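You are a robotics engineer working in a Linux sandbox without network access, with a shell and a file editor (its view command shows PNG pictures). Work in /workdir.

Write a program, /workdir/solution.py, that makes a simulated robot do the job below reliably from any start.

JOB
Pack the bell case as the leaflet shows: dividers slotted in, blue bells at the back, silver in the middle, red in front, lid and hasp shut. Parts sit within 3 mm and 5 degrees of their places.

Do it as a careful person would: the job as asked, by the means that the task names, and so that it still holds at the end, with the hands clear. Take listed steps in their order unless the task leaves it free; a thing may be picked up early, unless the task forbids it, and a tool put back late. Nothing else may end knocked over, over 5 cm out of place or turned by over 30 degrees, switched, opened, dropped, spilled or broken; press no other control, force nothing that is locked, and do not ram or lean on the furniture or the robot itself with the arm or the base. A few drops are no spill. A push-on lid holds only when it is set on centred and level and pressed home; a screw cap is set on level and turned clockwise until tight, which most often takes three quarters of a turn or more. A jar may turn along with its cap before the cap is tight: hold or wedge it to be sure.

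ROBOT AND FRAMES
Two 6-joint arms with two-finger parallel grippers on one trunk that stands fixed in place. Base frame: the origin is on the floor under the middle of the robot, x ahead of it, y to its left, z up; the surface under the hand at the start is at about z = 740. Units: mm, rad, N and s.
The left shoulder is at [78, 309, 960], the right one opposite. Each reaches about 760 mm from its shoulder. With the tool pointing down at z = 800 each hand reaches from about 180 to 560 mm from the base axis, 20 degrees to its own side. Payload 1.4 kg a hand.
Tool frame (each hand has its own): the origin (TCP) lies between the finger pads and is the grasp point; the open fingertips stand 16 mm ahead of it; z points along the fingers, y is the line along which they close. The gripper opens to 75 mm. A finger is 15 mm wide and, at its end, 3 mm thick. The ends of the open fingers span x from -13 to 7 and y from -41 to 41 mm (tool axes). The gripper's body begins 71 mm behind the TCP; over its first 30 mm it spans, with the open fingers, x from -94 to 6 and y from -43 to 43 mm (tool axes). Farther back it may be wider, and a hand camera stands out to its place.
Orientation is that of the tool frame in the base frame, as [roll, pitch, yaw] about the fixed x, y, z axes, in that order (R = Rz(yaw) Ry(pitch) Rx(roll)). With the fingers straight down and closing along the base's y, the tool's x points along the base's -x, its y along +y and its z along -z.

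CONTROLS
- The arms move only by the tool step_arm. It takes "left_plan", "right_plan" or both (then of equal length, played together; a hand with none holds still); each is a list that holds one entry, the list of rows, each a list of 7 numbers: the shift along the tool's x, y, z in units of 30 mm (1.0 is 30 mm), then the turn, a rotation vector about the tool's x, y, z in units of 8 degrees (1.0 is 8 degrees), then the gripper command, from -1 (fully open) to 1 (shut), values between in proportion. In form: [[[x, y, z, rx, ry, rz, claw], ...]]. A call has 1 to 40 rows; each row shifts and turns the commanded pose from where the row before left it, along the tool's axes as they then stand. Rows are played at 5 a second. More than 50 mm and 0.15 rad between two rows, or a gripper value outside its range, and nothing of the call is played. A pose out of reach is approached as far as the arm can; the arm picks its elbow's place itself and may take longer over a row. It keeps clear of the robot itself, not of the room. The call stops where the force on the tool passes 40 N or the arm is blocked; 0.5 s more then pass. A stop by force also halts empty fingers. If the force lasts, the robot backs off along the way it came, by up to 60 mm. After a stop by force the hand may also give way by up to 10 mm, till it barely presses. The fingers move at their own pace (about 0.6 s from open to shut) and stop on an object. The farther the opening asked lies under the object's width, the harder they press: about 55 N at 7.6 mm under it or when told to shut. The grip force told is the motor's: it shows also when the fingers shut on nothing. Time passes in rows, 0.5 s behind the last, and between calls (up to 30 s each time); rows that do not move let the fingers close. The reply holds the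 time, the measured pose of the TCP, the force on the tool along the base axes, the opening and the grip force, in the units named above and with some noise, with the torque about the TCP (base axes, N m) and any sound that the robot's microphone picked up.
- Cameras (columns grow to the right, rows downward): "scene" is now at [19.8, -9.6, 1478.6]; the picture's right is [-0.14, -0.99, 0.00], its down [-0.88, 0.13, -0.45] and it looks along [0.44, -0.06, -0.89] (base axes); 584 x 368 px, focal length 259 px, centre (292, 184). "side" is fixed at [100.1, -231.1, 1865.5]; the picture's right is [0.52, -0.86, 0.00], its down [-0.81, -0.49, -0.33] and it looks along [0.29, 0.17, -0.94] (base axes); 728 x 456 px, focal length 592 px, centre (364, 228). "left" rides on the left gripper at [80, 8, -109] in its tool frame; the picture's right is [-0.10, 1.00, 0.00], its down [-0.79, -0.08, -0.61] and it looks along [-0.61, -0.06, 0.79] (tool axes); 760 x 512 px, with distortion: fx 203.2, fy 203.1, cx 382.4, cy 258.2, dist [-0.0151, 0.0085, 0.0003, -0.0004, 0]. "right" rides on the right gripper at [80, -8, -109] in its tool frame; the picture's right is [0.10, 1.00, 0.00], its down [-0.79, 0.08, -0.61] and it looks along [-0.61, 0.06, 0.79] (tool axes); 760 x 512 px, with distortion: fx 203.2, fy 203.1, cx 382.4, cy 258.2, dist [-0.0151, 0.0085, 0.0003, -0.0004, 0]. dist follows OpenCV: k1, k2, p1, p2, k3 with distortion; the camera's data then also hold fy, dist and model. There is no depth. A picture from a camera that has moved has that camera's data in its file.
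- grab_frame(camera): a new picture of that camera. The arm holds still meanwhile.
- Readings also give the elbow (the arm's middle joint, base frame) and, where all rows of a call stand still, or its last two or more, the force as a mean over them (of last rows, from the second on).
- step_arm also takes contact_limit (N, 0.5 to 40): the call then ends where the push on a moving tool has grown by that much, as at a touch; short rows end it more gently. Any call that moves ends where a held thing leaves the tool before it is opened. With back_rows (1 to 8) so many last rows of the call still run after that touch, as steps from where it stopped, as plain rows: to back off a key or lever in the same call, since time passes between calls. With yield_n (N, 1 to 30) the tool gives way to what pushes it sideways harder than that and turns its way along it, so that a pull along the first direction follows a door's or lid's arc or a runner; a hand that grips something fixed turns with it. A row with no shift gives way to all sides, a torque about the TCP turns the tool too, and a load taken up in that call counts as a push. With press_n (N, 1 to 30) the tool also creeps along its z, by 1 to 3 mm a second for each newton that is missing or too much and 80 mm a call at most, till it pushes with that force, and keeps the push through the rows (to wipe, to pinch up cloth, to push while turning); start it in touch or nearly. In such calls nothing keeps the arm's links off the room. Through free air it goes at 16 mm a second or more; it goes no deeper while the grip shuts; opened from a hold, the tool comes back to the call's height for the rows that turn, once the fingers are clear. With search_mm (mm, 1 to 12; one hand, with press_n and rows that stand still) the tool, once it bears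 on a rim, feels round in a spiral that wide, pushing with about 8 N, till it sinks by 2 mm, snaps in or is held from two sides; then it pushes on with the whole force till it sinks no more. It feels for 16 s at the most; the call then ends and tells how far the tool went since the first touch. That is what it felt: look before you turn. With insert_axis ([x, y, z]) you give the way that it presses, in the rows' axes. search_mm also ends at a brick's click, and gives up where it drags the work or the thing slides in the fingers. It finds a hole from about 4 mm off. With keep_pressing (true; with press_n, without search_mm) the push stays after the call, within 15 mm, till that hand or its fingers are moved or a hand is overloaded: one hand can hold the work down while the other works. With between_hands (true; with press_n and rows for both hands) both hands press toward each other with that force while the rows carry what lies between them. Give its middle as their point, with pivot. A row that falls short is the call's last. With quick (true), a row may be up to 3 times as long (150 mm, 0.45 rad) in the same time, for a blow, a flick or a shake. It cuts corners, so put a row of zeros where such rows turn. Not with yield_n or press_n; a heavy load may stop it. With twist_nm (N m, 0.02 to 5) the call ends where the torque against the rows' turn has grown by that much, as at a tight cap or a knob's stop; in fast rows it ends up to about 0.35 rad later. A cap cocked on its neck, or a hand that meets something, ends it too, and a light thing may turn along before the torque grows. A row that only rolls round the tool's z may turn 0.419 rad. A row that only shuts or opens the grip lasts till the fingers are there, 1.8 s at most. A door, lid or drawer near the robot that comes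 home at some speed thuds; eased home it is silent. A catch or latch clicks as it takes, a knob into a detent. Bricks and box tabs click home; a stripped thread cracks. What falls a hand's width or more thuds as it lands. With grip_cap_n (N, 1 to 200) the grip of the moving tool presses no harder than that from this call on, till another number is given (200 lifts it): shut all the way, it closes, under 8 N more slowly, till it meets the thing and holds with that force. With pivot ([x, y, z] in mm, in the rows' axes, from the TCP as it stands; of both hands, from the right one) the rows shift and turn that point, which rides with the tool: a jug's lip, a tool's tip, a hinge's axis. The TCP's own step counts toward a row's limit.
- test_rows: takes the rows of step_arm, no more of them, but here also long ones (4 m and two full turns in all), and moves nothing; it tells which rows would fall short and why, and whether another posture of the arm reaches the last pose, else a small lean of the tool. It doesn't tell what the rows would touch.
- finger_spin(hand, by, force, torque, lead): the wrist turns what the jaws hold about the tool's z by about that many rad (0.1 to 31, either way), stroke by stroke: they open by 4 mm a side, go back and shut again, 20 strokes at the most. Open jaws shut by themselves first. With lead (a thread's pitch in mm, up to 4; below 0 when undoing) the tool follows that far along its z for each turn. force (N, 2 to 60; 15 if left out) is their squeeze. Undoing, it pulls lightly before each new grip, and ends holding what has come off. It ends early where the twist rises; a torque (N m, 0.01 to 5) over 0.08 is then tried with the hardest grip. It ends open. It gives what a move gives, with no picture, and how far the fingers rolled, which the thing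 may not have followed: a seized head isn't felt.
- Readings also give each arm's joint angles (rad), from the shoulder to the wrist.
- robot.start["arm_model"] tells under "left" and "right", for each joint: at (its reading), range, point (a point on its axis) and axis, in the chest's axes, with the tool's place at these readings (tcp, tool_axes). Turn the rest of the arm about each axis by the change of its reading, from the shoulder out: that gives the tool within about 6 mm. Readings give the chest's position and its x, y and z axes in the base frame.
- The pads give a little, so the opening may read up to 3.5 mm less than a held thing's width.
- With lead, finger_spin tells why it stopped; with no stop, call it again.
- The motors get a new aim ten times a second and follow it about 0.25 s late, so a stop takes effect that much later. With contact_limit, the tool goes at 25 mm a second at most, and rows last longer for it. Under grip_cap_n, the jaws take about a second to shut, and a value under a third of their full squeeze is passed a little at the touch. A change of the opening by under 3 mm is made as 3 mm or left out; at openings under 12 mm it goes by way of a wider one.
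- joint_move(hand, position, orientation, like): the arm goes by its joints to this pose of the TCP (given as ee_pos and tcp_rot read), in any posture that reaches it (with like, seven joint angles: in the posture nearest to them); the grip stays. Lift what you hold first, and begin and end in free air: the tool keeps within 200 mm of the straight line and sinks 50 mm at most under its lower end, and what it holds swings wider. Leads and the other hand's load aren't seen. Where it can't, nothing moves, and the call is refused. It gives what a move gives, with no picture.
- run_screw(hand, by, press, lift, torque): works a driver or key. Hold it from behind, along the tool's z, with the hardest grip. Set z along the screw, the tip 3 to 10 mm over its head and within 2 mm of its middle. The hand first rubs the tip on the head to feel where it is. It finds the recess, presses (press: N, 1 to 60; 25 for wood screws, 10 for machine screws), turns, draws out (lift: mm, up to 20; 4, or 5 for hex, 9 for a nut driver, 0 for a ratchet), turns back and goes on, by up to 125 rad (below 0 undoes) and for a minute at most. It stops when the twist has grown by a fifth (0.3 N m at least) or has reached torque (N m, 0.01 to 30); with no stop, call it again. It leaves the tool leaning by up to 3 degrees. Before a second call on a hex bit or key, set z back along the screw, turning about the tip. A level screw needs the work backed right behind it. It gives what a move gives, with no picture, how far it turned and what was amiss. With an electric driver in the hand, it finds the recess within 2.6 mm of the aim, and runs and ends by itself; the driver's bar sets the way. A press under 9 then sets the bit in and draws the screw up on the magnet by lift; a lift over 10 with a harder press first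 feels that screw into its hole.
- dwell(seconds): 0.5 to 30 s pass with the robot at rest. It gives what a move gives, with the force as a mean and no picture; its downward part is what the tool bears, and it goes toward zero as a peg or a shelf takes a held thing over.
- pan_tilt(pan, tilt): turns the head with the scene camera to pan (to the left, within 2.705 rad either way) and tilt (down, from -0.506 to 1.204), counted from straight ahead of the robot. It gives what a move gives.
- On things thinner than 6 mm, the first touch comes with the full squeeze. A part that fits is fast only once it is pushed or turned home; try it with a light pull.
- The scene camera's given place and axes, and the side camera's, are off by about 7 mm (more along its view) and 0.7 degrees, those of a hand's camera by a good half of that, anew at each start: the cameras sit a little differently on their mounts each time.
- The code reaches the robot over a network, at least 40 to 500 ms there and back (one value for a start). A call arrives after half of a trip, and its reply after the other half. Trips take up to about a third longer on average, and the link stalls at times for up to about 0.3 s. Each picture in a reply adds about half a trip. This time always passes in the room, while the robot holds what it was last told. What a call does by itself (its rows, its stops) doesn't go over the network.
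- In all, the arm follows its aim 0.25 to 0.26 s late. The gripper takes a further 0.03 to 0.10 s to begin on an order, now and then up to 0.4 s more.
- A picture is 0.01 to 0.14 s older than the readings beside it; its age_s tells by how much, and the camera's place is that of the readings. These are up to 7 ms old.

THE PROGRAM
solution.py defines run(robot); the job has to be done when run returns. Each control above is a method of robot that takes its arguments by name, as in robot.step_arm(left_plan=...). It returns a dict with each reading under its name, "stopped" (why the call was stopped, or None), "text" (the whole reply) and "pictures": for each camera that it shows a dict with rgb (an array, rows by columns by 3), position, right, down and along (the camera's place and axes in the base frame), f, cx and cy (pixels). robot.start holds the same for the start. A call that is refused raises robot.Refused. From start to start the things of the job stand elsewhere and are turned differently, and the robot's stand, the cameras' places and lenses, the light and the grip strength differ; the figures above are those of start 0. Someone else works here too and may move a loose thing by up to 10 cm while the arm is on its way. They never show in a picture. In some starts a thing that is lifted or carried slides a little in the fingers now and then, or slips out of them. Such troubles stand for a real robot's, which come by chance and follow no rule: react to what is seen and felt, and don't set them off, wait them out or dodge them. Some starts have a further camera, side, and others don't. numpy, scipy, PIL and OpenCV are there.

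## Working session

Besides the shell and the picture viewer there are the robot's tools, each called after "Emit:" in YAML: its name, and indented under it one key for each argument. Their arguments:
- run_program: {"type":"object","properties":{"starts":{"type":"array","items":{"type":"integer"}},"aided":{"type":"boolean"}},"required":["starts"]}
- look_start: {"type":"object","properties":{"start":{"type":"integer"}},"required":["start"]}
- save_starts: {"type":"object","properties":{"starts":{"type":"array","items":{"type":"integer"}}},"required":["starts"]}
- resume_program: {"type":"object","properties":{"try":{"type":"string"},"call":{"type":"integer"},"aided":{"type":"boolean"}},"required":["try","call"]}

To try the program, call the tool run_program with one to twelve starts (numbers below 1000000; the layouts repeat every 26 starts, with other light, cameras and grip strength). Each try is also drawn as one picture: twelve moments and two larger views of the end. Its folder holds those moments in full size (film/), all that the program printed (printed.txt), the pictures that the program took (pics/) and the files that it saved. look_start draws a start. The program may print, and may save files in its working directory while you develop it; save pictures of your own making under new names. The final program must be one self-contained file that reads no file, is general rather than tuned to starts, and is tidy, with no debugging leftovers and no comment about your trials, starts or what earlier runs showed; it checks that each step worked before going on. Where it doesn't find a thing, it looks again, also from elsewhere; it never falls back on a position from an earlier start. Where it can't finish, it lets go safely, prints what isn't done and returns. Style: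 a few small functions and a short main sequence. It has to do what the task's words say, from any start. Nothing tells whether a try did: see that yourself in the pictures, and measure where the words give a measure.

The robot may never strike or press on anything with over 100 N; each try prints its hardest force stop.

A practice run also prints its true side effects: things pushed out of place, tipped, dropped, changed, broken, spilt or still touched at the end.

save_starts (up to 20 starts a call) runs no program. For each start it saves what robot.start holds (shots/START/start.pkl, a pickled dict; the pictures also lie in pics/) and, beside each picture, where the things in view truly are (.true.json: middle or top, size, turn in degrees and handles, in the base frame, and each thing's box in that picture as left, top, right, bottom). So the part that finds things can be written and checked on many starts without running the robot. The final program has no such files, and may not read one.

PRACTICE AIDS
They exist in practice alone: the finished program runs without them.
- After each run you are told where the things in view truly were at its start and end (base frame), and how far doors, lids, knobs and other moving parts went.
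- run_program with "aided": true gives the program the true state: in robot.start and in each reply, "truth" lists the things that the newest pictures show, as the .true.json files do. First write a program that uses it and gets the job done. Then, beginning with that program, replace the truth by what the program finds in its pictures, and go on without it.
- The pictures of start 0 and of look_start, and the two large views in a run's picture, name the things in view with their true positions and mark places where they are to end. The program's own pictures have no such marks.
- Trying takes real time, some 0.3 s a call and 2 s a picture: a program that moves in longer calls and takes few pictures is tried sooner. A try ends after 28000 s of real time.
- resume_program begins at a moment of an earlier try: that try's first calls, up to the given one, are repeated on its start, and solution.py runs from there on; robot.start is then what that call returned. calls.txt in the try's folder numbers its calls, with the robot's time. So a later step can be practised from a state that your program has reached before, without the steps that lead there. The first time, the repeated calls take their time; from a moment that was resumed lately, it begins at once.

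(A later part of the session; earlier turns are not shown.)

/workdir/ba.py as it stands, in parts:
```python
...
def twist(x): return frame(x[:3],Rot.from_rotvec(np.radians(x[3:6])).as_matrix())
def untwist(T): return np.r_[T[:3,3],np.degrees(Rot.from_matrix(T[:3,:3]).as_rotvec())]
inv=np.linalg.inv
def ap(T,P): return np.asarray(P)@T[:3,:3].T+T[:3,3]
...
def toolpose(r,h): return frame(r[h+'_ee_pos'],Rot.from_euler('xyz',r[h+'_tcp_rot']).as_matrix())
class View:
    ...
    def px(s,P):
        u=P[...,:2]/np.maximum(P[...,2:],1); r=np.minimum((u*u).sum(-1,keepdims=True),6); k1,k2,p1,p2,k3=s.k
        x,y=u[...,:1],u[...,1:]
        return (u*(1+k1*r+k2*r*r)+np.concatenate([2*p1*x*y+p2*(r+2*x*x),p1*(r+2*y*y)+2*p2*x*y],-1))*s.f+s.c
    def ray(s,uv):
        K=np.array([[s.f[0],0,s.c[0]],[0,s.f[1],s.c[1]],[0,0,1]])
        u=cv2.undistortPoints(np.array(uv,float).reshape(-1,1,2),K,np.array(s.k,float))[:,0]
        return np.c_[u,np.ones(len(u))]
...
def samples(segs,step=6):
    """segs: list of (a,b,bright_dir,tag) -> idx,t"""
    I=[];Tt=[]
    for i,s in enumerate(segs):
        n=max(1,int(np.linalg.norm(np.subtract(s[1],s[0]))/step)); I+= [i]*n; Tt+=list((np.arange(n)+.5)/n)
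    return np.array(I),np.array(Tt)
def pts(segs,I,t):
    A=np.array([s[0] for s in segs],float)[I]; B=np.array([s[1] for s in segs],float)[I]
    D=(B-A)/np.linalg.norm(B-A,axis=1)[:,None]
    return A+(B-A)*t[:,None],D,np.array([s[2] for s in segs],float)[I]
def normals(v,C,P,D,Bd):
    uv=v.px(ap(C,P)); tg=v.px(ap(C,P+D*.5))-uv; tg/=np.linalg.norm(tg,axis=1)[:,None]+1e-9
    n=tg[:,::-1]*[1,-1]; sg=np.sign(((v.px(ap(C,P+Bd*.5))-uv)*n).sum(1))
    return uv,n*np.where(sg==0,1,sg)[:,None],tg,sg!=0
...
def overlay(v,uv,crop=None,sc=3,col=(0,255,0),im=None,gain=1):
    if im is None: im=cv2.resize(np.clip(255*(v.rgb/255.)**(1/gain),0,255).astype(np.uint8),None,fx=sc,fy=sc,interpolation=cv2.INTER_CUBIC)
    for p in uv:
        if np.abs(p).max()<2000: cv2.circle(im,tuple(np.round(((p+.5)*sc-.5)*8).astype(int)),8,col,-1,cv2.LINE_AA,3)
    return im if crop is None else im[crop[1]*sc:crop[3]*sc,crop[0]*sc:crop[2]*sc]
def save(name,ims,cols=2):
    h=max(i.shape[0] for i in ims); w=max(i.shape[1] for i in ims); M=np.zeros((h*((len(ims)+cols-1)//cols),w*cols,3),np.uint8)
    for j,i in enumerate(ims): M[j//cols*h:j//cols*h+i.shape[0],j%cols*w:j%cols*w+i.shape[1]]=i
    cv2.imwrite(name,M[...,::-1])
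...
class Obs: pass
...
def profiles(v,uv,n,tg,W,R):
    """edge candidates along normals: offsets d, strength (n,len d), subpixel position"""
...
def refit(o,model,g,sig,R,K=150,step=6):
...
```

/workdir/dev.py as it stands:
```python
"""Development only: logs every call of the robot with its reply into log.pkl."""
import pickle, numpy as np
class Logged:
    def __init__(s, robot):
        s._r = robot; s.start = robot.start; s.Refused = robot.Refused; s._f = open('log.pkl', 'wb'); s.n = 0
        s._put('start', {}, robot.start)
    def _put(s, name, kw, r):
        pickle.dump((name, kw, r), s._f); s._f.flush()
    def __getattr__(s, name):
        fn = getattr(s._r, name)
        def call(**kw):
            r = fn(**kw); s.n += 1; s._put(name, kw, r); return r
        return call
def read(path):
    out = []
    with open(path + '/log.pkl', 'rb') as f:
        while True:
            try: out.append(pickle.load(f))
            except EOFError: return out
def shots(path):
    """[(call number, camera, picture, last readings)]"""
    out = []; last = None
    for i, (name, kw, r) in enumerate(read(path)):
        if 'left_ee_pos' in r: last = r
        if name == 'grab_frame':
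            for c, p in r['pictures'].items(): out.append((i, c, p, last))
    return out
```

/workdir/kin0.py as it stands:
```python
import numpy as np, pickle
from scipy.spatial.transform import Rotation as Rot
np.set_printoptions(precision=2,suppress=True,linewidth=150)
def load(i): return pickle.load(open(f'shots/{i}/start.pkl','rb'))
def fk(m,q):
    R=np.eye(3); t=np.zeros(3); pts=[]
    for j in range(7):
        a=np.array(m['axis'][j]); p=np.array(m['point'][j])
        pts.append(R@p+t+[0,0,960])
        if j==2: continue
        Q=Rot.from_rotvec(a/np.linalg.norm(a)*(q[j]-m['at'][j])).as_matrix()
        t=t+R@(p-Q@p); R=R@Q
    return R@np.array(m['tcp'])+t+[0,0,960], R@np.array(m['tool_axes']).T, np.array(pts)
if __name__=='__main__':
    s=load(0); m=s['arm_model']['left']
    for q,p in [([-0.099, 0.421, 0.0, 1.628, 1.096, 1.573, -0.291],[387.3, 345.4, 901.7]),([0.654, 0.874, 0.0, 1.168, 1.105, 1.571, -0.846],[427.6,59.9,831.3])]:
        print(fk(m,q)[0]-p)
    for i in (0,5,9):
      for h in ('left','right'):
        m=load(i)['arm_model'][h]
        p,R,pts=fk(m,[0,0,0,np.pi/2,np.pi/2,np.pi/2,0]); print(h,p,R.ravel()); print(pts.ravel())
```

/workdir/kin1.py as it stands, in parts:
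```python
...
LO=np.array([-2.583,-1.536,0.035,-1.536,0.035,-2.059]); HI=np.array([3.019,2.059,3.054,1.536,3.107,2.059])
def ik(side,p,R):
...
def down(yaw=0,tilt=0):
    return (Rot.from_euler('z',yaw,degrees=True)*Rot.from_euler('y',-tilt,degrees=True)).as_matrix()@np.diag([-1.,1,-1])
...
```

View /workdir/v/a.png

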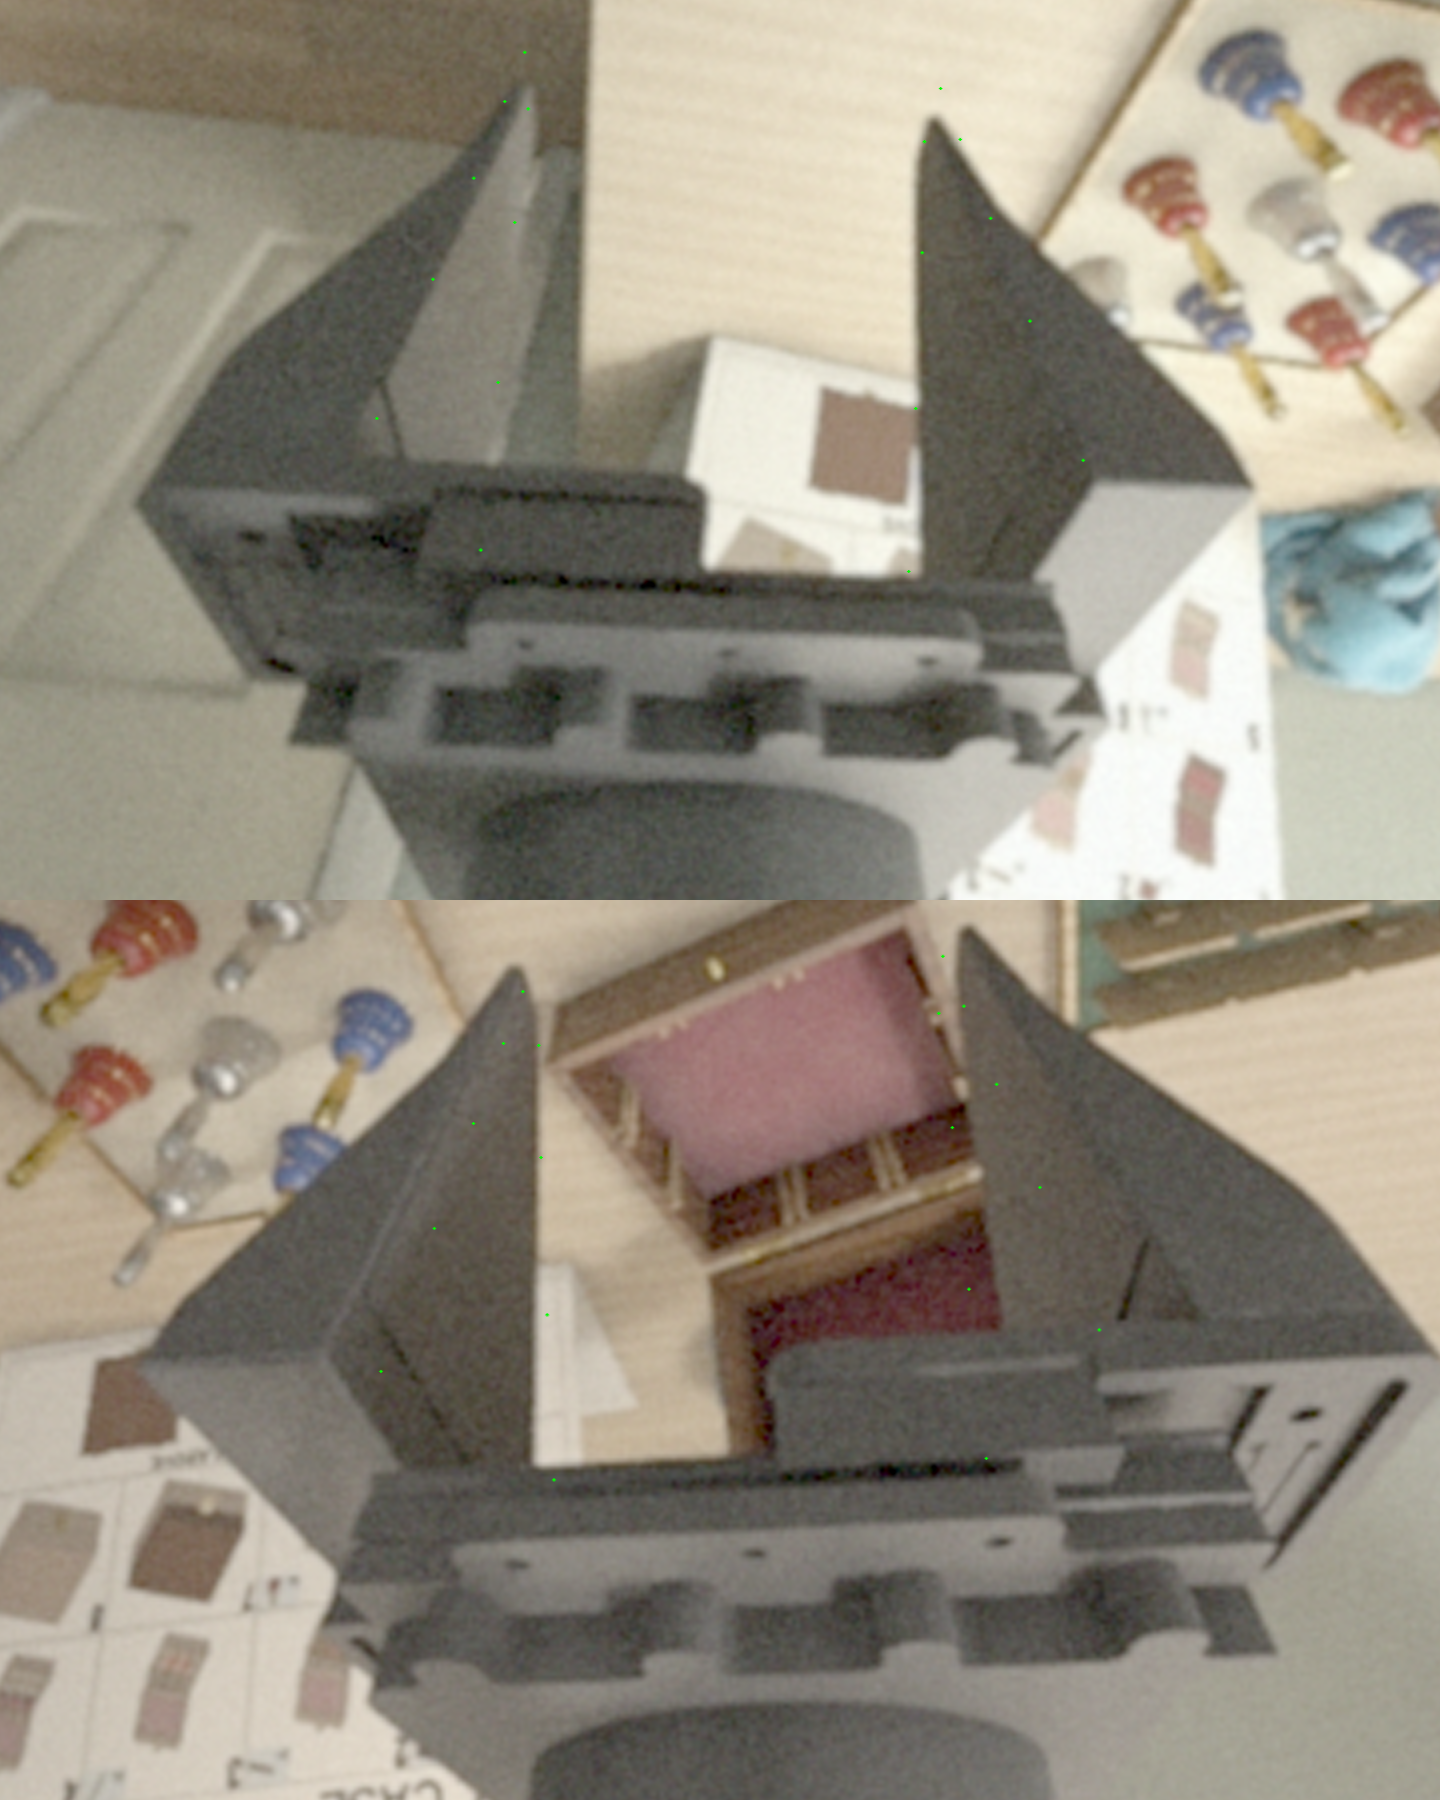

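```bash
cd /workdir; cat > g_hand.py <<'EOF'
from ba import *
import pickle,dev
s=pickle.load(open('shots/12/start.pkl','rb')); v=View(s['pictures']['left']); M=inv(toolpose(s,'left'))@v.T
M=M.copy(); M[:3,3]+=[-1.5,-2,4]
def bp(u,w,ax,val):
    d=M[:3,:3]@v.ray([(200+u/4-.4,215+(w-900)/4-.4)])[0]; return M[:3,3]+d*(val-M[ax,3])/d[ax]
G=37.45
# name: (finger sign, points, bright direction)
L={'inA':(-1,[bp(535,1030,1,-G),bp(533,1460,1,-G)],(-1,1,1)),
   'inB':(1,[bp(958,990,1,G),bp(1000,1320,1,G)],(-1,-1,1)),
   'outA':(-1,[bp(505,975,0,3),bp(440,1075,0,4),bp(185,1302,0,8)],(0,-1,0)),
   'outB':(1,[bp(978,932,0,3),bp(1055,1015,0,4),bp(1295,1187,0,8)],(0,1,0)),
   'outB2':(1,[bp(1335,1225,0,9),bp(1430,1348,0,10)],(0,1,0)),
   'baseA':(-1,[bp(150,1374,2,-62),bp(330,1570,2,-62)],(0,-1,0)),
   'baseB':(1,[bp(1425,1385,2,-66),bp(1285,1550,2,-66)],(0,1,0)),
   'brk':(1,[bp(990,1329,0,-5),bp(795,1346,0,-5)],(0,0,1)),
   'brk2':(1,[bp(775,1365,0,-5),bp(772,1445,0,-5)],(0,-1,0)),
   'body':(0,[bp(545,1467,0,-15),bp(760,1455,0,-15)],(0,0,1))}
g={}
for k,(sg,P,b) in L.items():
    for i,p in enumerate(P):
        for a in range(3): g[f'{k}{i}{"xyz"[a]}']=p[a]-(sg*G if a==1 else 0)
def segs(g,gap,side):
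    S=[]
    for k,(sg,P,b) in L.items():
        Q=[np.array([g[f'{k}{i}x'],side*(g[f'{k}{i}y']+sg*gap/2),g[f'{k}{i}z']]) for i in range(len(P))]
        S+=[(Q[i],Q[i+1],np.array(b)*[1,side,1],k) for i in range(len(Q)-1)]
    return S
groups=[]
def add(pics,h):
    O=[]
    for p,r in pics:
        o=Obs(); o.v=View(p); o.gap=r[h+'_finger_gap']; o.mask=np.zeros(o.v.lum.shape); o.M0=inv(toolpose(r,h))@o.v.T; O.append(o)
    groups.append(dict(O=O,side=1 if h=='left' else -1,x=np.zeros(6),M=O[0].M0))
for i in range(26):
    s=pickle.load(open(f'shots/{i}/start.pkl','rb'))
    for h in ('left','right'):
        pics=[(s['pictures'][h],s)]
        if i==0: pics+=[(p,r) for n,c,p,r in dev.shots('runs/004_start0') if c==h and (n<20 or n%3==0) and n<111]
        add(pics,h)
SIG=np.array([3,3,5,.5,.5,.5])
for gr in groups:
    o=gr['O'][0]; o.C=inv(o.M0); o.M=np.eye(4)
    q=refit(o,lambda g:(segs(g,o.gap,gr['side']),[]),g,SIG,30,step=2); gr['x']=untwist(o.C@o.M0)
free=[k for k in g if not (k.startswith('in') and k.endswith('y'))]; g0=dict(g)
I,t=samples(segs(g,75,1),2)
for R in (3,3,2,2,1.5,1.5,1,1,1,.7,.7,.7):
    N=6*len(groups)+len(free); H=np.zeros((N,N)); b=np.zeros(N); rr=[]; cache={}
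    for j,gr in enumerate(groups):
        C=twist(gr['x'])@inv(gr['M']); ix=np.r_[6*j:6*j+6,N-len(free):N]
        for o in gr['O']:
            key=(round(o.gap,1),gr['side'])
            if key not in cache: cache[key]=pts(segs(g,*key),I,t),[pts(segs({**g,k:g[k]+.01},*key),I,t)[0] for k in free]
            (P,D,Bd),dP=cache[key]
            uv,n,tg,pol=normals(o.v,C,P,D,Bd); pos,st=profiles(o.v,uv,n,tg,np.ones((len(P),3)),R+2); w=st*np.exp(-.5*(pos/R)**2); k=w.argmax(1); ii=np.arange(len(k)); off=pos[ii,k]; w=w[ii,k]
            if o.gap<60: w=w*np.array([not (s[3] in('body','brk','brk2') or s[3].startswith('in')and o.gap<30) for s in segs(g,75,1)])[I]
            J=np.array([((o.v.px(ap(twist(gr['x']+e*.01)@inv(gr['M']),P))-uv)*n).sum(1)/.01 for e in np.eye(6)]+[((o.v.px(ap(C,q))-uv)*n).sum(1)/.01 for q in dP]).T
            H[np.ix_(ix,ix)]+=J.T@(J*w[:,None]); b[ix]+=J.T@(w*off); o.uv=uv; o.off=off; o.w=w; rr+=list(off[w>.2])
    sig=np.r_[np.tile(SIG,len(groups)),[4]*len(free)]; x0=np.r_[np.concatenate([gr['x'] for gr in groups]),[g[k]-g0[k] for k in free]]
    x=np.linalg.solve(H+np.diag(.5/sig**2),b-.5*x0/sig**2)
    for j,gr in enumerate(groups): gr['x']+=x[6*j:6*j+6]
    for k,d in zip(free,x[N-len(free):]): g[k]+=d
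print(np.median(np.abs(rr)))
X=np.array([gr['x'] for gr in groups]); print(X.mean(0),X.std(0)); print(X[0::2].mean(0),X[1::2].mean(0))
for gr in groups[:2]: print(untwist(gr['M']@inv(twist(gr['x']))@inv(gr['M'])))
print(np.array([gr['O'][0].w.mean() for gr in groups]))
for j,s in enumerate(segs(g,0,1)):
    r=np.concatenate([o.off[(o.w>.2)&(I==j)] for gr in groups for o in gr['O']]); print(s[3],s[0],s[1],len(r),r.std().round(2))
pickle.dump(g,open('v/hand.pkl','wb'))
save('v/a.png',[overlay(o.v,o.uv,(200,215,570,400),2,gain=2) for o in (groups[0]['O'][1],groups[0]['O'][-1],groups[9]['O'][0],groups[24]['O'][0])],2)
EOF
python3 g_hand.py
```

```text
0.1730751
[-0.43  0.28 -2.07 -0.02  0.13 -0.07] [2.91 2.52 4.19 0.35 0.54 0.4 ]
[-1.75  0.44 -2.24  0.02  0.05  0.02] [ 0.89  0.12 -1.9  -0.07  0.21 -0.17]
[ 7.95 -0.81 -0.6  -0.28 -0.2  -1.3 ]
[0.53 1.11 2.49 0.89 0.02 1.35]
[0.67 0.45 0.66 0.48 0.63 0.61 0.66 0.63 0.78 0.49 0.69 0.44 0.77 0.56 0.64 0.58 0.72 0.49 0.42 0.68 0.76 0.38 0.38 0.67 0.69 0.61 0.61 0.44 0.64 0.3  0.73 0.64 0.7
 0.46 0.61 0.48 0.75 0.71 0.66 0.43 0.69 0.65 0.51 0.7  0.62 0.6  0.44 0.66 0.56 0.59 0.63 0.68]
inA [-8.19  0.   20.22] [-49.43   0.   -37.27] 1702 0.38
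inB [-3.3  0.  17.6] [-33.61   0.   -28.05] 1167 0.44
outA [ 3.25 -1.03 27.9 ] [ 3.59 -7.58 -9.08] 780 0.28
outA [ 3.59 -7.58 -9.08] [  3.69 -24.17 -49.01] 1361 0.26
outB [ 5.3   0.3  29.04] [  6.61   7.2  -12.46] 608 0.28
outB [  6.61   7.2  -12.46] [  6.65  20.22 -43.4 ] 1381 0.25
outB2 [  6.14  22.87 -48.23] [  4.99  24.01 -63.05] 403 0.39
baseA [ 15.22 -17.   -64.14] [-29.41 -16.06 -64.91] 617 0.34
baseB [  8.53  21.4  -67.58] [-24.98  19.88 -68.77] 687 0.37
brk [  7.37 -10.06 -62.65] [  7.22 -32.74 -62.7 ] 334 0.36
brk2 [ -6.65 -33.29 -54.11] [ -2.25 -33.09 -57.11] 73 0.39
body [  0.62 -26.92 -69.3 ] [  1.68  -1.32 -69.78] 337 0.32
```

View /workdir/v/a.png

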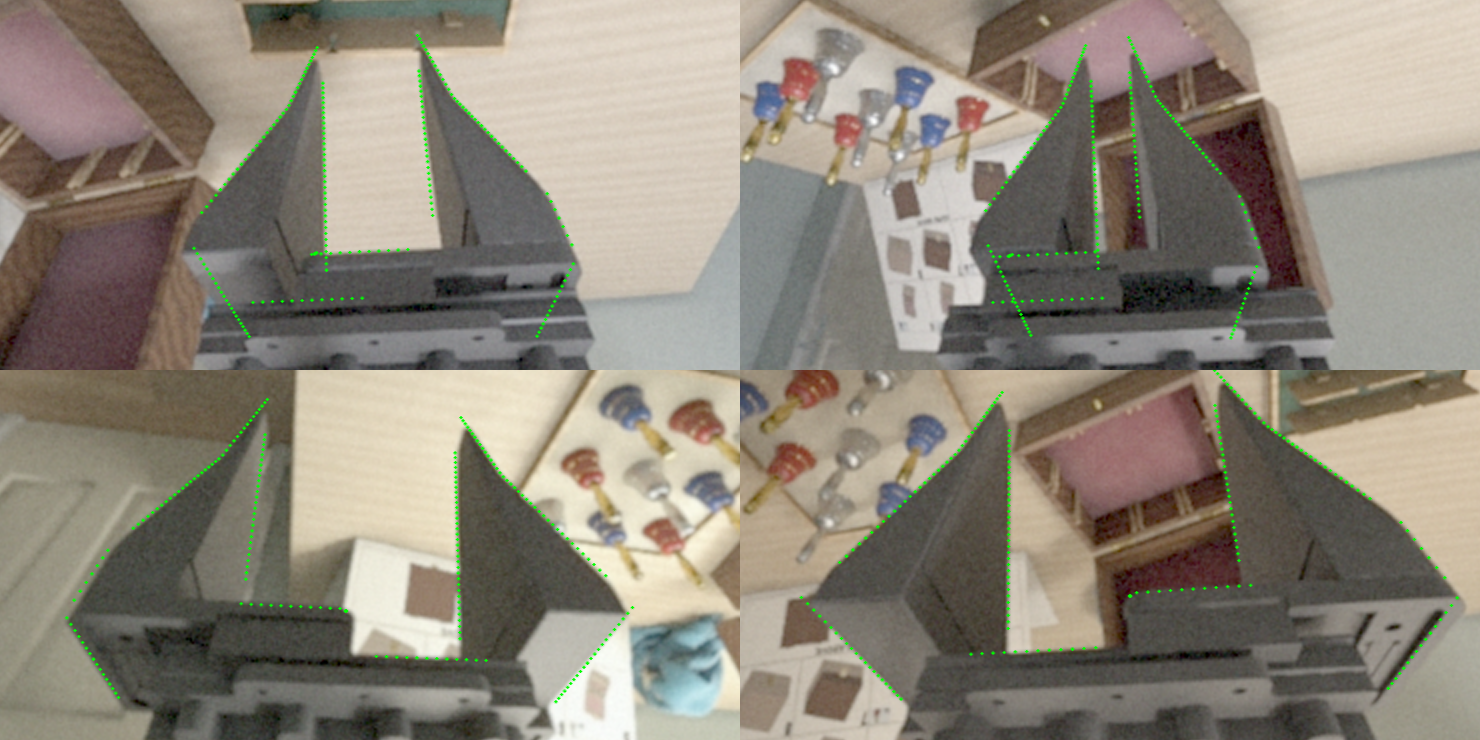

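```bash
cd /workdir
cat > solution.py <<'EOF'
import sys, json, glob; sys.path.insert(0,'/workdir')
import numpy as np, dev
from kin1 import *
def pose(r, h):
    return np.array(r[h+'_ee_pos'], float), Rot.from_euler('xyz', r[h+'_tcp_rot']).as_matrix()
def rows(p0, R0, p1, R1, g, step=40, turn=8):
    rv = Rot.from_matrix(R0.T @ R1).as_rotvec()
    n = int(max(1, np.ceil(np.linalg.norm(p1-p0)/step), np.ceil(np.degrees(np.linalg.norm(rv))/turn)))
    out = []
    for i in range(n):
        R = R0 @ Rot.from_rotvec(rv*i/n).as_matrix()
        out.append([*(R.T @ (p1-p0)/n/30), *(np.degrees(rv)/n/8), g])
    return [[float(x) for x in r] for r in out]
def run(robot):
    robot = dev.Logged(robot)
    r = robot.start
    cmd = {h: pose(r, h) for h in ('left', 'right')}
    def go(h, p, R, gap=75, pic=True):
        p = np.array(p, float); g=1-gap/37.5
        q = ik(1 if h=='left' else -1, p, R)
        if q is None or (q<LO).any() or (q>HI).any(): print('skip', h, p, q); return
        pl = rows(*cmd[h], p, R, g) + [[0,0,0,0,0,0,g]]*2
        r = robot.step_arm(**{h+'_plan': [pl]})
        cmd[h] = (p, R)
        if r['stopped']: print(r['stopped'])
        if pic: robot.grab_frame(camera=h)
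    L,Rr='left','right'
    go(L,[240,480,960],down(0),75,False); go(Rr,[240,-480,960],down(0),75,False)
    robot.pan_tilt(pan=0.1,tilt=1.08)
    T={t['name']:t for t in robot.grab_frame(camera='scene')['truth']}
    def at(n,x,y,z):
        a=np.radians(T[n]['yaw']+90); c=T[n]['centre']
        return [c[0]+x*np.cos(a)-y*np.sin(a),c[1]+x*np.sin(a)+y*np.cos(a),z]
    hd=lambda n:T[n]['yaw']+90
    for h,s in ((L,1),(Rr,-1)):
        for gap in (75,45,12): go(h,[400,330*s,900],down(s*20,5),gap)
    go(Rr,[240,-480,960],down(0),75,False)
    n='divider tray'
    go(L,at(n,0,0,880),down(hd(n),5),75); go(L,at(n,-50,0,815),down(hd(n),20),20); go(L,at(n,0,0,830),down(hd(n)-90,0),20); go(L,at(n,20,0,810),down(hd(n)-90,15),20)
    go(L,at(n,0,0,900),down(hd(n)-45,5),20,False)
    n='bell case'
    go(L,at(n,-60,0,890),down(hd(n)-20,15),75); go(L,at(n,-26,0,850),down(hd(n)-90,10),10); go(L,at(n,-26,0,850),down(hd(n),20),10)
    go(L,at(n,-60,0,900),down(hd(n),20),75,False)
    go(L,[240,480,960],down(0),75,False)
    n='souvenir bell tray'
    go(Rr,at(n,-20,0,910),down(hd(n),10),75); go(Rr,at(n,-75,0,865),down(hd(n),15),30); go(Rr,at(n,0,75,865),down(hd(n)+30,20),30); go(Rr,at(n,75,0,865),down(hd(n),25),30)
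    go(Rr,at(n,0,0,900),down(hd(n)+70,10),30)
EOF
```

```text
(no output)
```

Emit:
run_program:
  starts: [3,12,14,21,24,10]
  aided: true

```text
start 3: the program ran to its end; ended at 58 s after 44 calls; force stops 0; side effects: none; picture: runs/005_start3/film.png
truly, at the start (base frame, mm): bell case middle [430.0, 127.0, 768.0], turned -111.0 degrees; long divider middle [465.0, 477.0, 767.0], turned -55.0 degrees; short divider middle [399.0, 432.0, 767.0], turned -55.0 degrees; long divider middle [432.0, 454.0, 767.0], turned -55.0 degrees; short divider middle [366.0, 409.0, 767.0], turned -55.0 degrees; blue souvenir bell middle [460.0, -140.0, 788.0], turned 90.0 degrees; blue souvenir bell middle [310.0, -215.0, 788.0], turned 90.0 degrees; blue souvenir bell middle [385.0, -65.0, 788.0], turned 90.0 degrees; silver souvenir bell middle [310.0, -65.0, 788.0], turned 90.0 degrees; silver souvenir bell middle [460.0, -215.0, 788.0], turned 90.0 degrees; silver souvenir bell middle [385.0, -140.0, 788.0], turned 90.0 degrees; red souvenir bell middle [385.0, -215.0, 788.0], turned 90.0 degrees; red souvenir bell middle [460.0, -65.0, 788.0], turned 90.0 degrees; red souvenir bell middle [306.0, -150.0, 788.0], turned -149.0 degrees; brass hasp middle [554.0, 78.0, 991.0], turned to 80.0 degrees (shut 0.0, open 100.0); bell case lid middle [558.0, 76.0, 877.0], turned to 100.0 degrees (shut 0.0, open 100.0)
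truly, at the end (base frame, mm): bell case middle [430.0, 127.0, 768.0], turned -111.0 degrees; long divider middle [465.0, 477.0, 767.0], turned -55.0 degrees; short divider middle [399.0, 432.0, 767.0], turned -55.0 degrees; long divider middle [432.0, 454.0, 767.0], turned -55.0 degrees; short divider middle [366.0, 409.0, 767.0], turned -55.0 degrees; blue souvenir bell middle [460.0, -140.0, 788.0], turned 90.0 degrees; blue souvenir bell middle [310.0, -215.0, 788.0], turned 90.0 degrees; blue souvenir bell middle [385.0, -65.0, 788.0], turned 90.0 degrees; silver souvenir bell middle [310.0, -65.0, 788.0], turned 90.0 degrees; silver souvenir bell middle [460.0, -215.0, 788.0], turned 90.0 degrees; silver souvenir bell middle [385.0, -140.0, 788.0], turned 90.0 degrees; red souvenir bell middle [385.0, -215.0, 788.0], turned 90.0 degrees; red souvenir bell middle [460.0, -65.0, 788.0], turned 90.0 degrees; red souvenir bell middle [306.0, -150.0, 788.0], turned -149.0 degrees; souvenir bell tray middle [385.0, -140.0, 747.0], turned -90.0 degrees; divider tray middle [415.0, 443.0, 753.0], turned -55.0 degrees
truly, parts that move: brass hasp turns from 0 (shut) to 100 (open) degrees: 80 at the start, 80 to 80 on the way, 80 at the end; bell case lid turns from 0 (shut) to 100 (open) degrees: 100 at the start, 100 to 100 on the way, 100 at the end

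start 12: the program ran to its end; ended at 54 s after 44 calls; force stops 0; side effects: none; picture: runs/005_start12/film.png
truly, at the start (base frame, mm): bell case middle [506.0, 139.0, 768.0], turned -76.0 degrees; long divider middle [497.0, 394.0, 767.0], turned -86.0 degrees; short divider middle [417.0, 389.0, 767.0], turned -86.0 degrees; long divider middle [457.0, 391.0, 767.0], turned -86.0 degrees; short divider middle [377.0, 386.0, 767.0], turned -86.0 degrees; blue souvenir bell middle [510.0, -140.0, 788.0], turned 90.0 degrees; blue souvenir bell middle [360.0, -215.0, 788.0], turned 90.0 degrees; blue souvenir bell middle [435.0, -65.0, 788.0], turned 90.0 degrees; silver souvenir bell middle [360.0, -65.0, 788.0], turned 90.0 degrees; silver souvenir bell middle [510.0, -215.0, 788.0], turned 90.0 degrees; silver souvenir bell middle [435.0, -140.0, 788.0], turned 90.0 degrees; red souvenir bell middle [435.0, -215.0, 788.0], turned 90.0 degrees; red souvenir bell middle [510.0, -65.0, 788.0], turned 90.0 degrees; red souvenir bell middle [360.0, -140.0, 788.0], turned 90.0 degrees; brass hasp middle [636.0, 173.0, 991.0], turned to 80.0 degrees (shut 0.0, open 100.0); bell case lid middle [639.0, 174.0, 877.0], turned to 100.0 degrees (shut 0.0, open 100.0)
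truly, at the end (base frame, mm): bell case middle [506.0, 139.0, 768.0], turned -76.0 degrees; long divider middle [497.0, 394.0, 767.0], turned -86.0 degrees; short divider middle [417.0, 389.0, 767.0], turned -86.0 degrees; long divider middle [457.0, 391.0, 767.0], turned -86.0 degrees; short divider middle [377.0, 386.0, 767.0], turned -86.0 degrees; blue souvenir bell middle [510.0, -140.0, 788.0], turned 90.0 degrees; blue souvenir bell middle [360.0, -215.0, 788.0], turned 90.0 degrees; blue souvenir bell middle [435.0, -65.0, 788.0], turned 90.0 degrees; silver souvenir bell middle [360.0, -65.0, 788.0], turned 90.0 degrees; silver souvenir bell middle [510.0, -215.0, 788.0], turned 90.0 degrees; silver souvenir bell middle [435.0, -140.0, 788.0], turned 90.0 degrees; red souvenir bell middle [435.0, -215.0, 788.0], turned 90.0 degrees; red souvenir bell middle [510.0, -65.0, 788.0], turned 90.0 degrees; red souvenir bell middle [360.0, -140.0, 788.0], turned 90.0 degrees; souvenir bell tray middle [435.0, -140.0, 747.0], turned -90.0 degrees; divider tray middle [437.0, 390.0, 753.0], turned -86.0 degrees
truly, parts that move: brass hasp turns from 0 (shut) to 100 (open) degrees: 80 at the start, 80 to 80 on the way, 80 at the end; bell case lid turns from 0 (shut) to 100 (open) degrees: 100 at the start, 100 to 100 on the way, 100 at the end

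start 14: the program ran to its end; ended at 62 s after 44 calls; force stops 0; side effects: none; picture: runs/005_start14/film.png
truly, at the start (base frame, mm): bell case middle [441.0, -25.0, 768.0], turned -106.0 degrees; long divider middle [460.0, 242.0, 767.0], turned -94.0 degrees; short divider middle [380.0, 247.0, 767.0], turned -94.0 degrees; long divider middle [420.0, 245.0, 767.0], turned -94.0 degrees; short divider middle [340.0, 250.0, 767.0], turned -94.0 degrees; blue souvenir bell middle [466.0, -279.0, 788.0], turned 95.0 degrees; blue souvenir bell middle [323.0, -367.0, 788.0], turned 95.0 degrees; blue souvenir bell middle [385.0, -211.0, 788.0], turned 95.0 degrees; silver souvenir bell middle [310.0, -217.0, 788.0], turned 95.0 degrees; silver souvenir bell middle [473.0, -354.0, 788.0], turned 95.0 degrees; silver souvenir bell middle [392.0, -286.0, 788.0], turned 95.0 degrees; red souvenir bell middle [398.0, -360.0, 788.0], turned 95.0 degrees; red souvenir bell middle [460.0, -204.0, 788.0], turned 95.0 degrees; red souvenir bell middle [317.0, -292.0, 788.0], turned 95.0 degrees; souvenir bell tray middle [392.0, -286.0, 747.0], turned -85.0 degrees; brass hasp middle [570.0, -62.0, 991.0], turned to 80.0 degrees (shut 0.0, open 100.0)
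truly, at the end (base frame, mm): bell case middle [441.0, -25.0, 768.0], turned -106.0 degrees; long divider middle [460.0, 242.0, 767.0], turned -94.0 degrees; short divider middle [380.0, 247.0, 767.0], turned -94.0 degrees; long divider middle [420.0, 245.0, 767.0], turned -94.0 degrees; short divider middle [340.0, 250.0, 767.0], turned -94.0 degrees; blue souvenir bell middle [466.0, -279.0, 788.0], turned 95.0 degrees; blue souvenir bell middle [323.0, -367.0, 788.0], turned 95.0 degrees; blue souvenir bell middle [385.0, -211.0, 788.0], turned 95.0 degrees; silver souvenir bell middle [310.0, -217.0, 788.0], turned 95.0 degrees; silver souvenir bell middle [473.0, -354.0, 788.0], turned 95.0 degrees; silver souvenir bell middle [392.0, -286.0, 788.0], turned 95.0 degrees; red souvenir bell middle [398.0, -360.0, 788.0], turned 95.0 degrees; red souvenir bell middle [460.0, -204.0, 788.0], turned 95.0 degrees; red souvenir bell middle [317.0, -292.0, 788.0], turned 95.0 degrees; souvenir bell tray middle [392.0, -286.0, 747.0], turned -85.0 degrees; bell case lid middle [574.0, -63.0, 877.0], turned to 100.0 degrees (shut 0.0, open 100.0)
truly, parts that move: brass hasp turns from 0 (shut) to 100 (open) degrees: 80 at the start, 80 to 80 on the way, 80 at the end; bell case lid turns from 0 (shut) to 100 (open) degrees: 100 at the start, 100 to 100 on the way, 100 at the end

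start 21: the program ran to its end; ended at 61 s after 44 calls; force stops 0; side effects: none; picture: runs/005_start21/film.png
truly, at the start (base frame, mm): bell case middle [348.0, 119.0, 768.0], turned -89.0 degrees; long divider middle [410.0, 402.0, 767.0], turned -85.0 degrees; short divider middle [330.0, 395.0, 767.0], turned -85.0 degrees; long divider middle [370.0, 399.0, 767.0], turned -85.0 degrees; short divider middle [291.0, 392.0, 767.0], turned -85.0 degrees; blue souvenir bell middle [420.0, -168.0, 788.0], turned 91.0 degrees; blue souvenir bell middle [271.0, -246.0, 788.0], turned 91.0 degrees; blue souvenir bell middle [343.0, -95.0, 788.0], turned 91.0 degrees; silver souvenir bell middle [268.0, -96.0, 788.0], turned 91.0 degrees; silver souvenir bell middle [421.0, -243.0, 788.0], turned 91.0 degrees; silver souvenir bell middle [345.0, -170.0, 788.0], turned 91.0 degrees; red souvenir bell middle [346.0, -245.0, 788.0], turned 91.0 degrees; red souvenir bell middle [418.0, -93.0, 788.0], turned 91.0 degrees; red souvenir bell middle [270.0, -171.0, 788.0], turned 91.0 degrees; brass hasp middle [482.0, 121.0, 991.0], turned to 80.0 degrees (shut 0.0, open 100.0); bell case lid middle [486.0, 121.0, 877.0], turned to 100.0 degrees (shut 0.0, open 100.0)
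truly, at the end (base frame, mm): bell case middle [348.0, 119.0, 768.0], turned -89.0 degrees; long divider middle [410.0, 402.0, 767.0], turned -85.0 degrees; short divider middle [330.0, 395.0, 767.0], turned -85.0 degrees; long divider middle [370.0, 399.0, 767.0], turned -85.0 degrees; short divider middle [291.0, 392.0, 767.0], turned -85.0 degrees; blue souvenir bell middle [420.0, -168.0, 788.0], turned 91.0 degrees; blue souvenir bell middle [271.0, -246.0, 788.0], turned 91.0 degrees; blue souvenir bell middle [343.0, -95.0, 788.0], turned 91.0 degrees; silver souvenir bell middle [268.0, -96.0, 788.0], turned 91.0 degrees; silver souvenir bell middle [421.0, -243.0, 788.0], turned 91.0 degrees; silver souvenir bell middle [345.0, -170.0, 788.0], turned 91.0 degrees; red souvenir bell middle [346.0, -245.0, 788.0], turned 91.0 degrees; red souvenir bell middle [418.0, -93.0, 788.0], turned 91.0 degrees; red souvenir bell middle [270.0, -171.0, 788.0], turned 91.0 degrees; souvenir bell tray middle [345.0, -170.0, 747.0], turned -89.0 degrees; divider tray middle [350.0, 397.0, 753.0], turned -85.0 degrees
truly, parts that move: brass hasp turns from 0 (shut) to 100 (open) degrees: 80 at the start, 80 to 80 on the way, 80 at the end; bell case lid turns from 0 (shut) to 100 (open) degrees: 100 at the start, 100 to 100 on the way, 100 at the end

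start 24: the program crashed; ended at 45 s after 30 calls; force stops 0; side effects: none; picture: runs/005_start24/film.png
truly, at the start (base frame, mm): bell case middle [396.0, 193.0, 768.0], turned -114.0 degrees; long divider middle [422.0, 440.0, 767.0], turned -103.0 degrees; short divider middle [344.0, 458.0, 767.0], turned -103.0 degrees; long divider middle [383.0, 449.0, 767.0], turned -103.0 degrees; short divider middle [305.0, 467.0, 767.0], turned -103.0 degrees; blue souvenir bell middle [421.0, -76.0, 788.0], turned 91.0 degrees; blue souvenir bell middle [272.0, -153.0, 788.0], turned 91.0 degrees; blue souvenir bell middle [344.0, -2.0, 788.0], turned 91.0 degrees; silver souvenir bell middle [269.0, -3.0, 788.0], turned 91.0 degrees; silver souvenir bell middle [422.0, -151.0, 788.0], turned 91.0 degrees; silver souvenir bell middle [346.0, -77.0, 788.0], turned 91.0 degrees; red souvenir bell middle [347.0, -152.0, 788.0], turned 91.0 degrees; red souvenir bell middle [419.0, -1.0, 788.0], turned 91.0 degrees; red souvenir bell middle [271.0, -78.0, 788.0], turned 91.0 degrees; brass hasp middle [519.0, 139.0, 991.0], turned to 80.0 degrees (shut 0.0, open 100.0); souvenir bell tray middle [346.0, -77.0, 747.0], turned -89.0 degrees
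truly, at the end (base frame, mm): bell case middle [396.0, 193.0, 768.0], turned -114.0 degrees; long divider middle [422.0, 440.0, 767.0], turned -103.0 degrees; short divider middle [344.0, 458.0, 767.0], turned -103.0 degrees; long divider middle [383.0, 449.0, 767.0], turned -103.0 degrees; short divider middle [305.0, 467.0, 767.0], turned -103.0 degrees; blue souvenir bell middle [421.0, -76.0, 788.0], turned 91.0 degrees; blue souvenir bell middle [272.0, -153.0, 788.0], turned 91.0 degrees; blue souvenir bell middle [344.0, -2.0, 788.0], turned 91.0 degrees; silver souvenir bell middle [269.0, -3.0, 788.0], turned 91.0 degrees; silver souvenir bell middle [422.0, -151.0, 788.0], turned 91.0 degrees; silver souvenir bell middle [346.0, -77.0, 788.0], turned 91.0 degrees; red souvenir bell middle [347.0, -152.0, 788.0], turned 91.0 degrees; red souvenir bell middle [419.0, -1.0, 788.0], turned 91.0 degrees; red souvenir bell middle [271.0, -78.0, 788.0], turned 91.0 degrees; divider tray middle [363.0, 453.0, 753.0], turned -103.0 degrees; brass hasp middle [519.0, 139.0, 991.0], turned to 80.0 degrees (shut 0.0, open 100.0)
truly, parts that move: brass hasp turns from 0 (shut) to 100 (open) degrees: 80 at the start, 80 to 80 on the way, 80 at the end; bell case lid turns from 0 (shut) to 100 (open) degrees: 100 at the start, 100 to 100 on the way, 100 at the end
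skip left [363. 453. 830.] [-0.36  0.32  2.08  0.74  1.57 -2.16]
skip left [382.49 448.5  810.  ] [-0.43  0.53  1.84  0.94  1.36 -2.25]
Traceback (most recent call last):
  File "solution.py", line 46, in run
    go(Rr,at(n,-20,0,910),down(hd(n),10),75); go(Rr,at(n,-75,0,865),down(hd(n),15),30); go(Rr,at(n,0,75,865),down(hd(n)+30,20),30); go(Rr,at(n,75,0,865),down(hd(n),25),30)
          ~~^^^^^^^^^^^^^
  File "solution.py", line 32, in at
    a=np.radians(T[n]['yaw']+90); c=T[n]['centre']
                 ~^^^
KeyError: 'souvenir bell tray'

start 10: the program ran to its end; ended at 55 s after 44 calls; force stops 0; side effects: none; picture: runs/005_start10/film.png
truly, at the start (base frame, mm): bell case middle [454.0, 16.0, 768.0], turned -82.0 degrees; long divider middle [518.0, 253.0, 767.0], turned -108.0 degrees; short divider middle [441.0, 277.0, 767.0], turned -108.0 degrees; long divider middle [480.0, 265.0, 767.0], turned -108.0 degrees; short divider middle [403.0, 289.0, 767.0], turned -108.0 degrees; blue souvenir bell middle [510.0, -290.0, 788.0], turned 90.0 degrees; blue souvenir bell middle [360.0, -365.0, 788.0], turned 90.0 degrees; blue souvenir bell middle [435.0, -215.0, 788.0], turned 90.0 degrees; silver souvenir bell middle [360.0, -215.0, 788.0], turned 90.0 degrees; silver souvenir bell middle [510.0, -365.0, 788.0], turned 90.0 degrees; silver souvenir bell middle [435.0, -290.0, 788.0], turned 90.0 degrees; red souvenir bell middle [435.0, -365.0, 788.0], turned 90.0 degrees; red souvenir bell middle [510.0, -215.0, 788.0], turned 90.0 degrees; red souvenir bell middle [360.0, -290.0, 788.0], turned 90.0 degrees; divider tray middle [460.0, 271.0, 753.0], turned -108.0 degrees; souvenir bell tray middle [435.0, -290.0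, 747.0], turned -90.0 degrees
truly, at the end (base frame, mm): bell case middle [382.0, 7.0, 768.0], turned -83.0 degrees; long divider middle [518.0, 253.0, 767.0], turned -108.0 degrees; short divider middle [441.0, 277.0, 767.0], turned -108.0 degrees; long divider middle [480.0, 265.0, 767.0], turned -108.0 degrees; short divider middle [403.0, 289.0, 767.0], turned -108.0 degrees; blue souvenir bell middle [510.0, -290.0, 788.0], turned 90.0 degrees; blue souvenir bell middle [360.0, -365.0, 788.0], turned 90.0 degrees; blue souvenir bell middle [435.0, -215.0, 788.0], turned 90.0 degrees; silver souvenir bell middle [360.0, -215.0, 788.0], turned 90.0 degrees; silver souvenir bell middle [510.0, -365.0, 788.0], turned 90.0 degrees; silver souvenir bell middle [435.0, -290.0, 788.0], turned 90.0 degrees; red souvenir bell middle [435.0, -365.0, 788.0], turned 90.0 degrees; red souvenir bell middle [510.0, -215.0, 788.0], turned 90.0 degrees; red souvenir bell middle [360.0, -290.0, 788.0], turned 90.0 degrees; souvenir bell tray middle [435.0, -290.0, 747.0], turned -90.0 degrees; bell case leaflet middle [690.0, -373.0, 873.0], turned -87.0 degrees
truly, parts that move: bell case lid turns from 0 (shut) to 100 (open) degrees: 100 at the start, 99.8 to 100 on the way, 99.8 at the end; brass hasp turns from 0 (shut) to 100 (open) degrees: 80 at the start, 80 to 80 on the way, 80 at the end
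```

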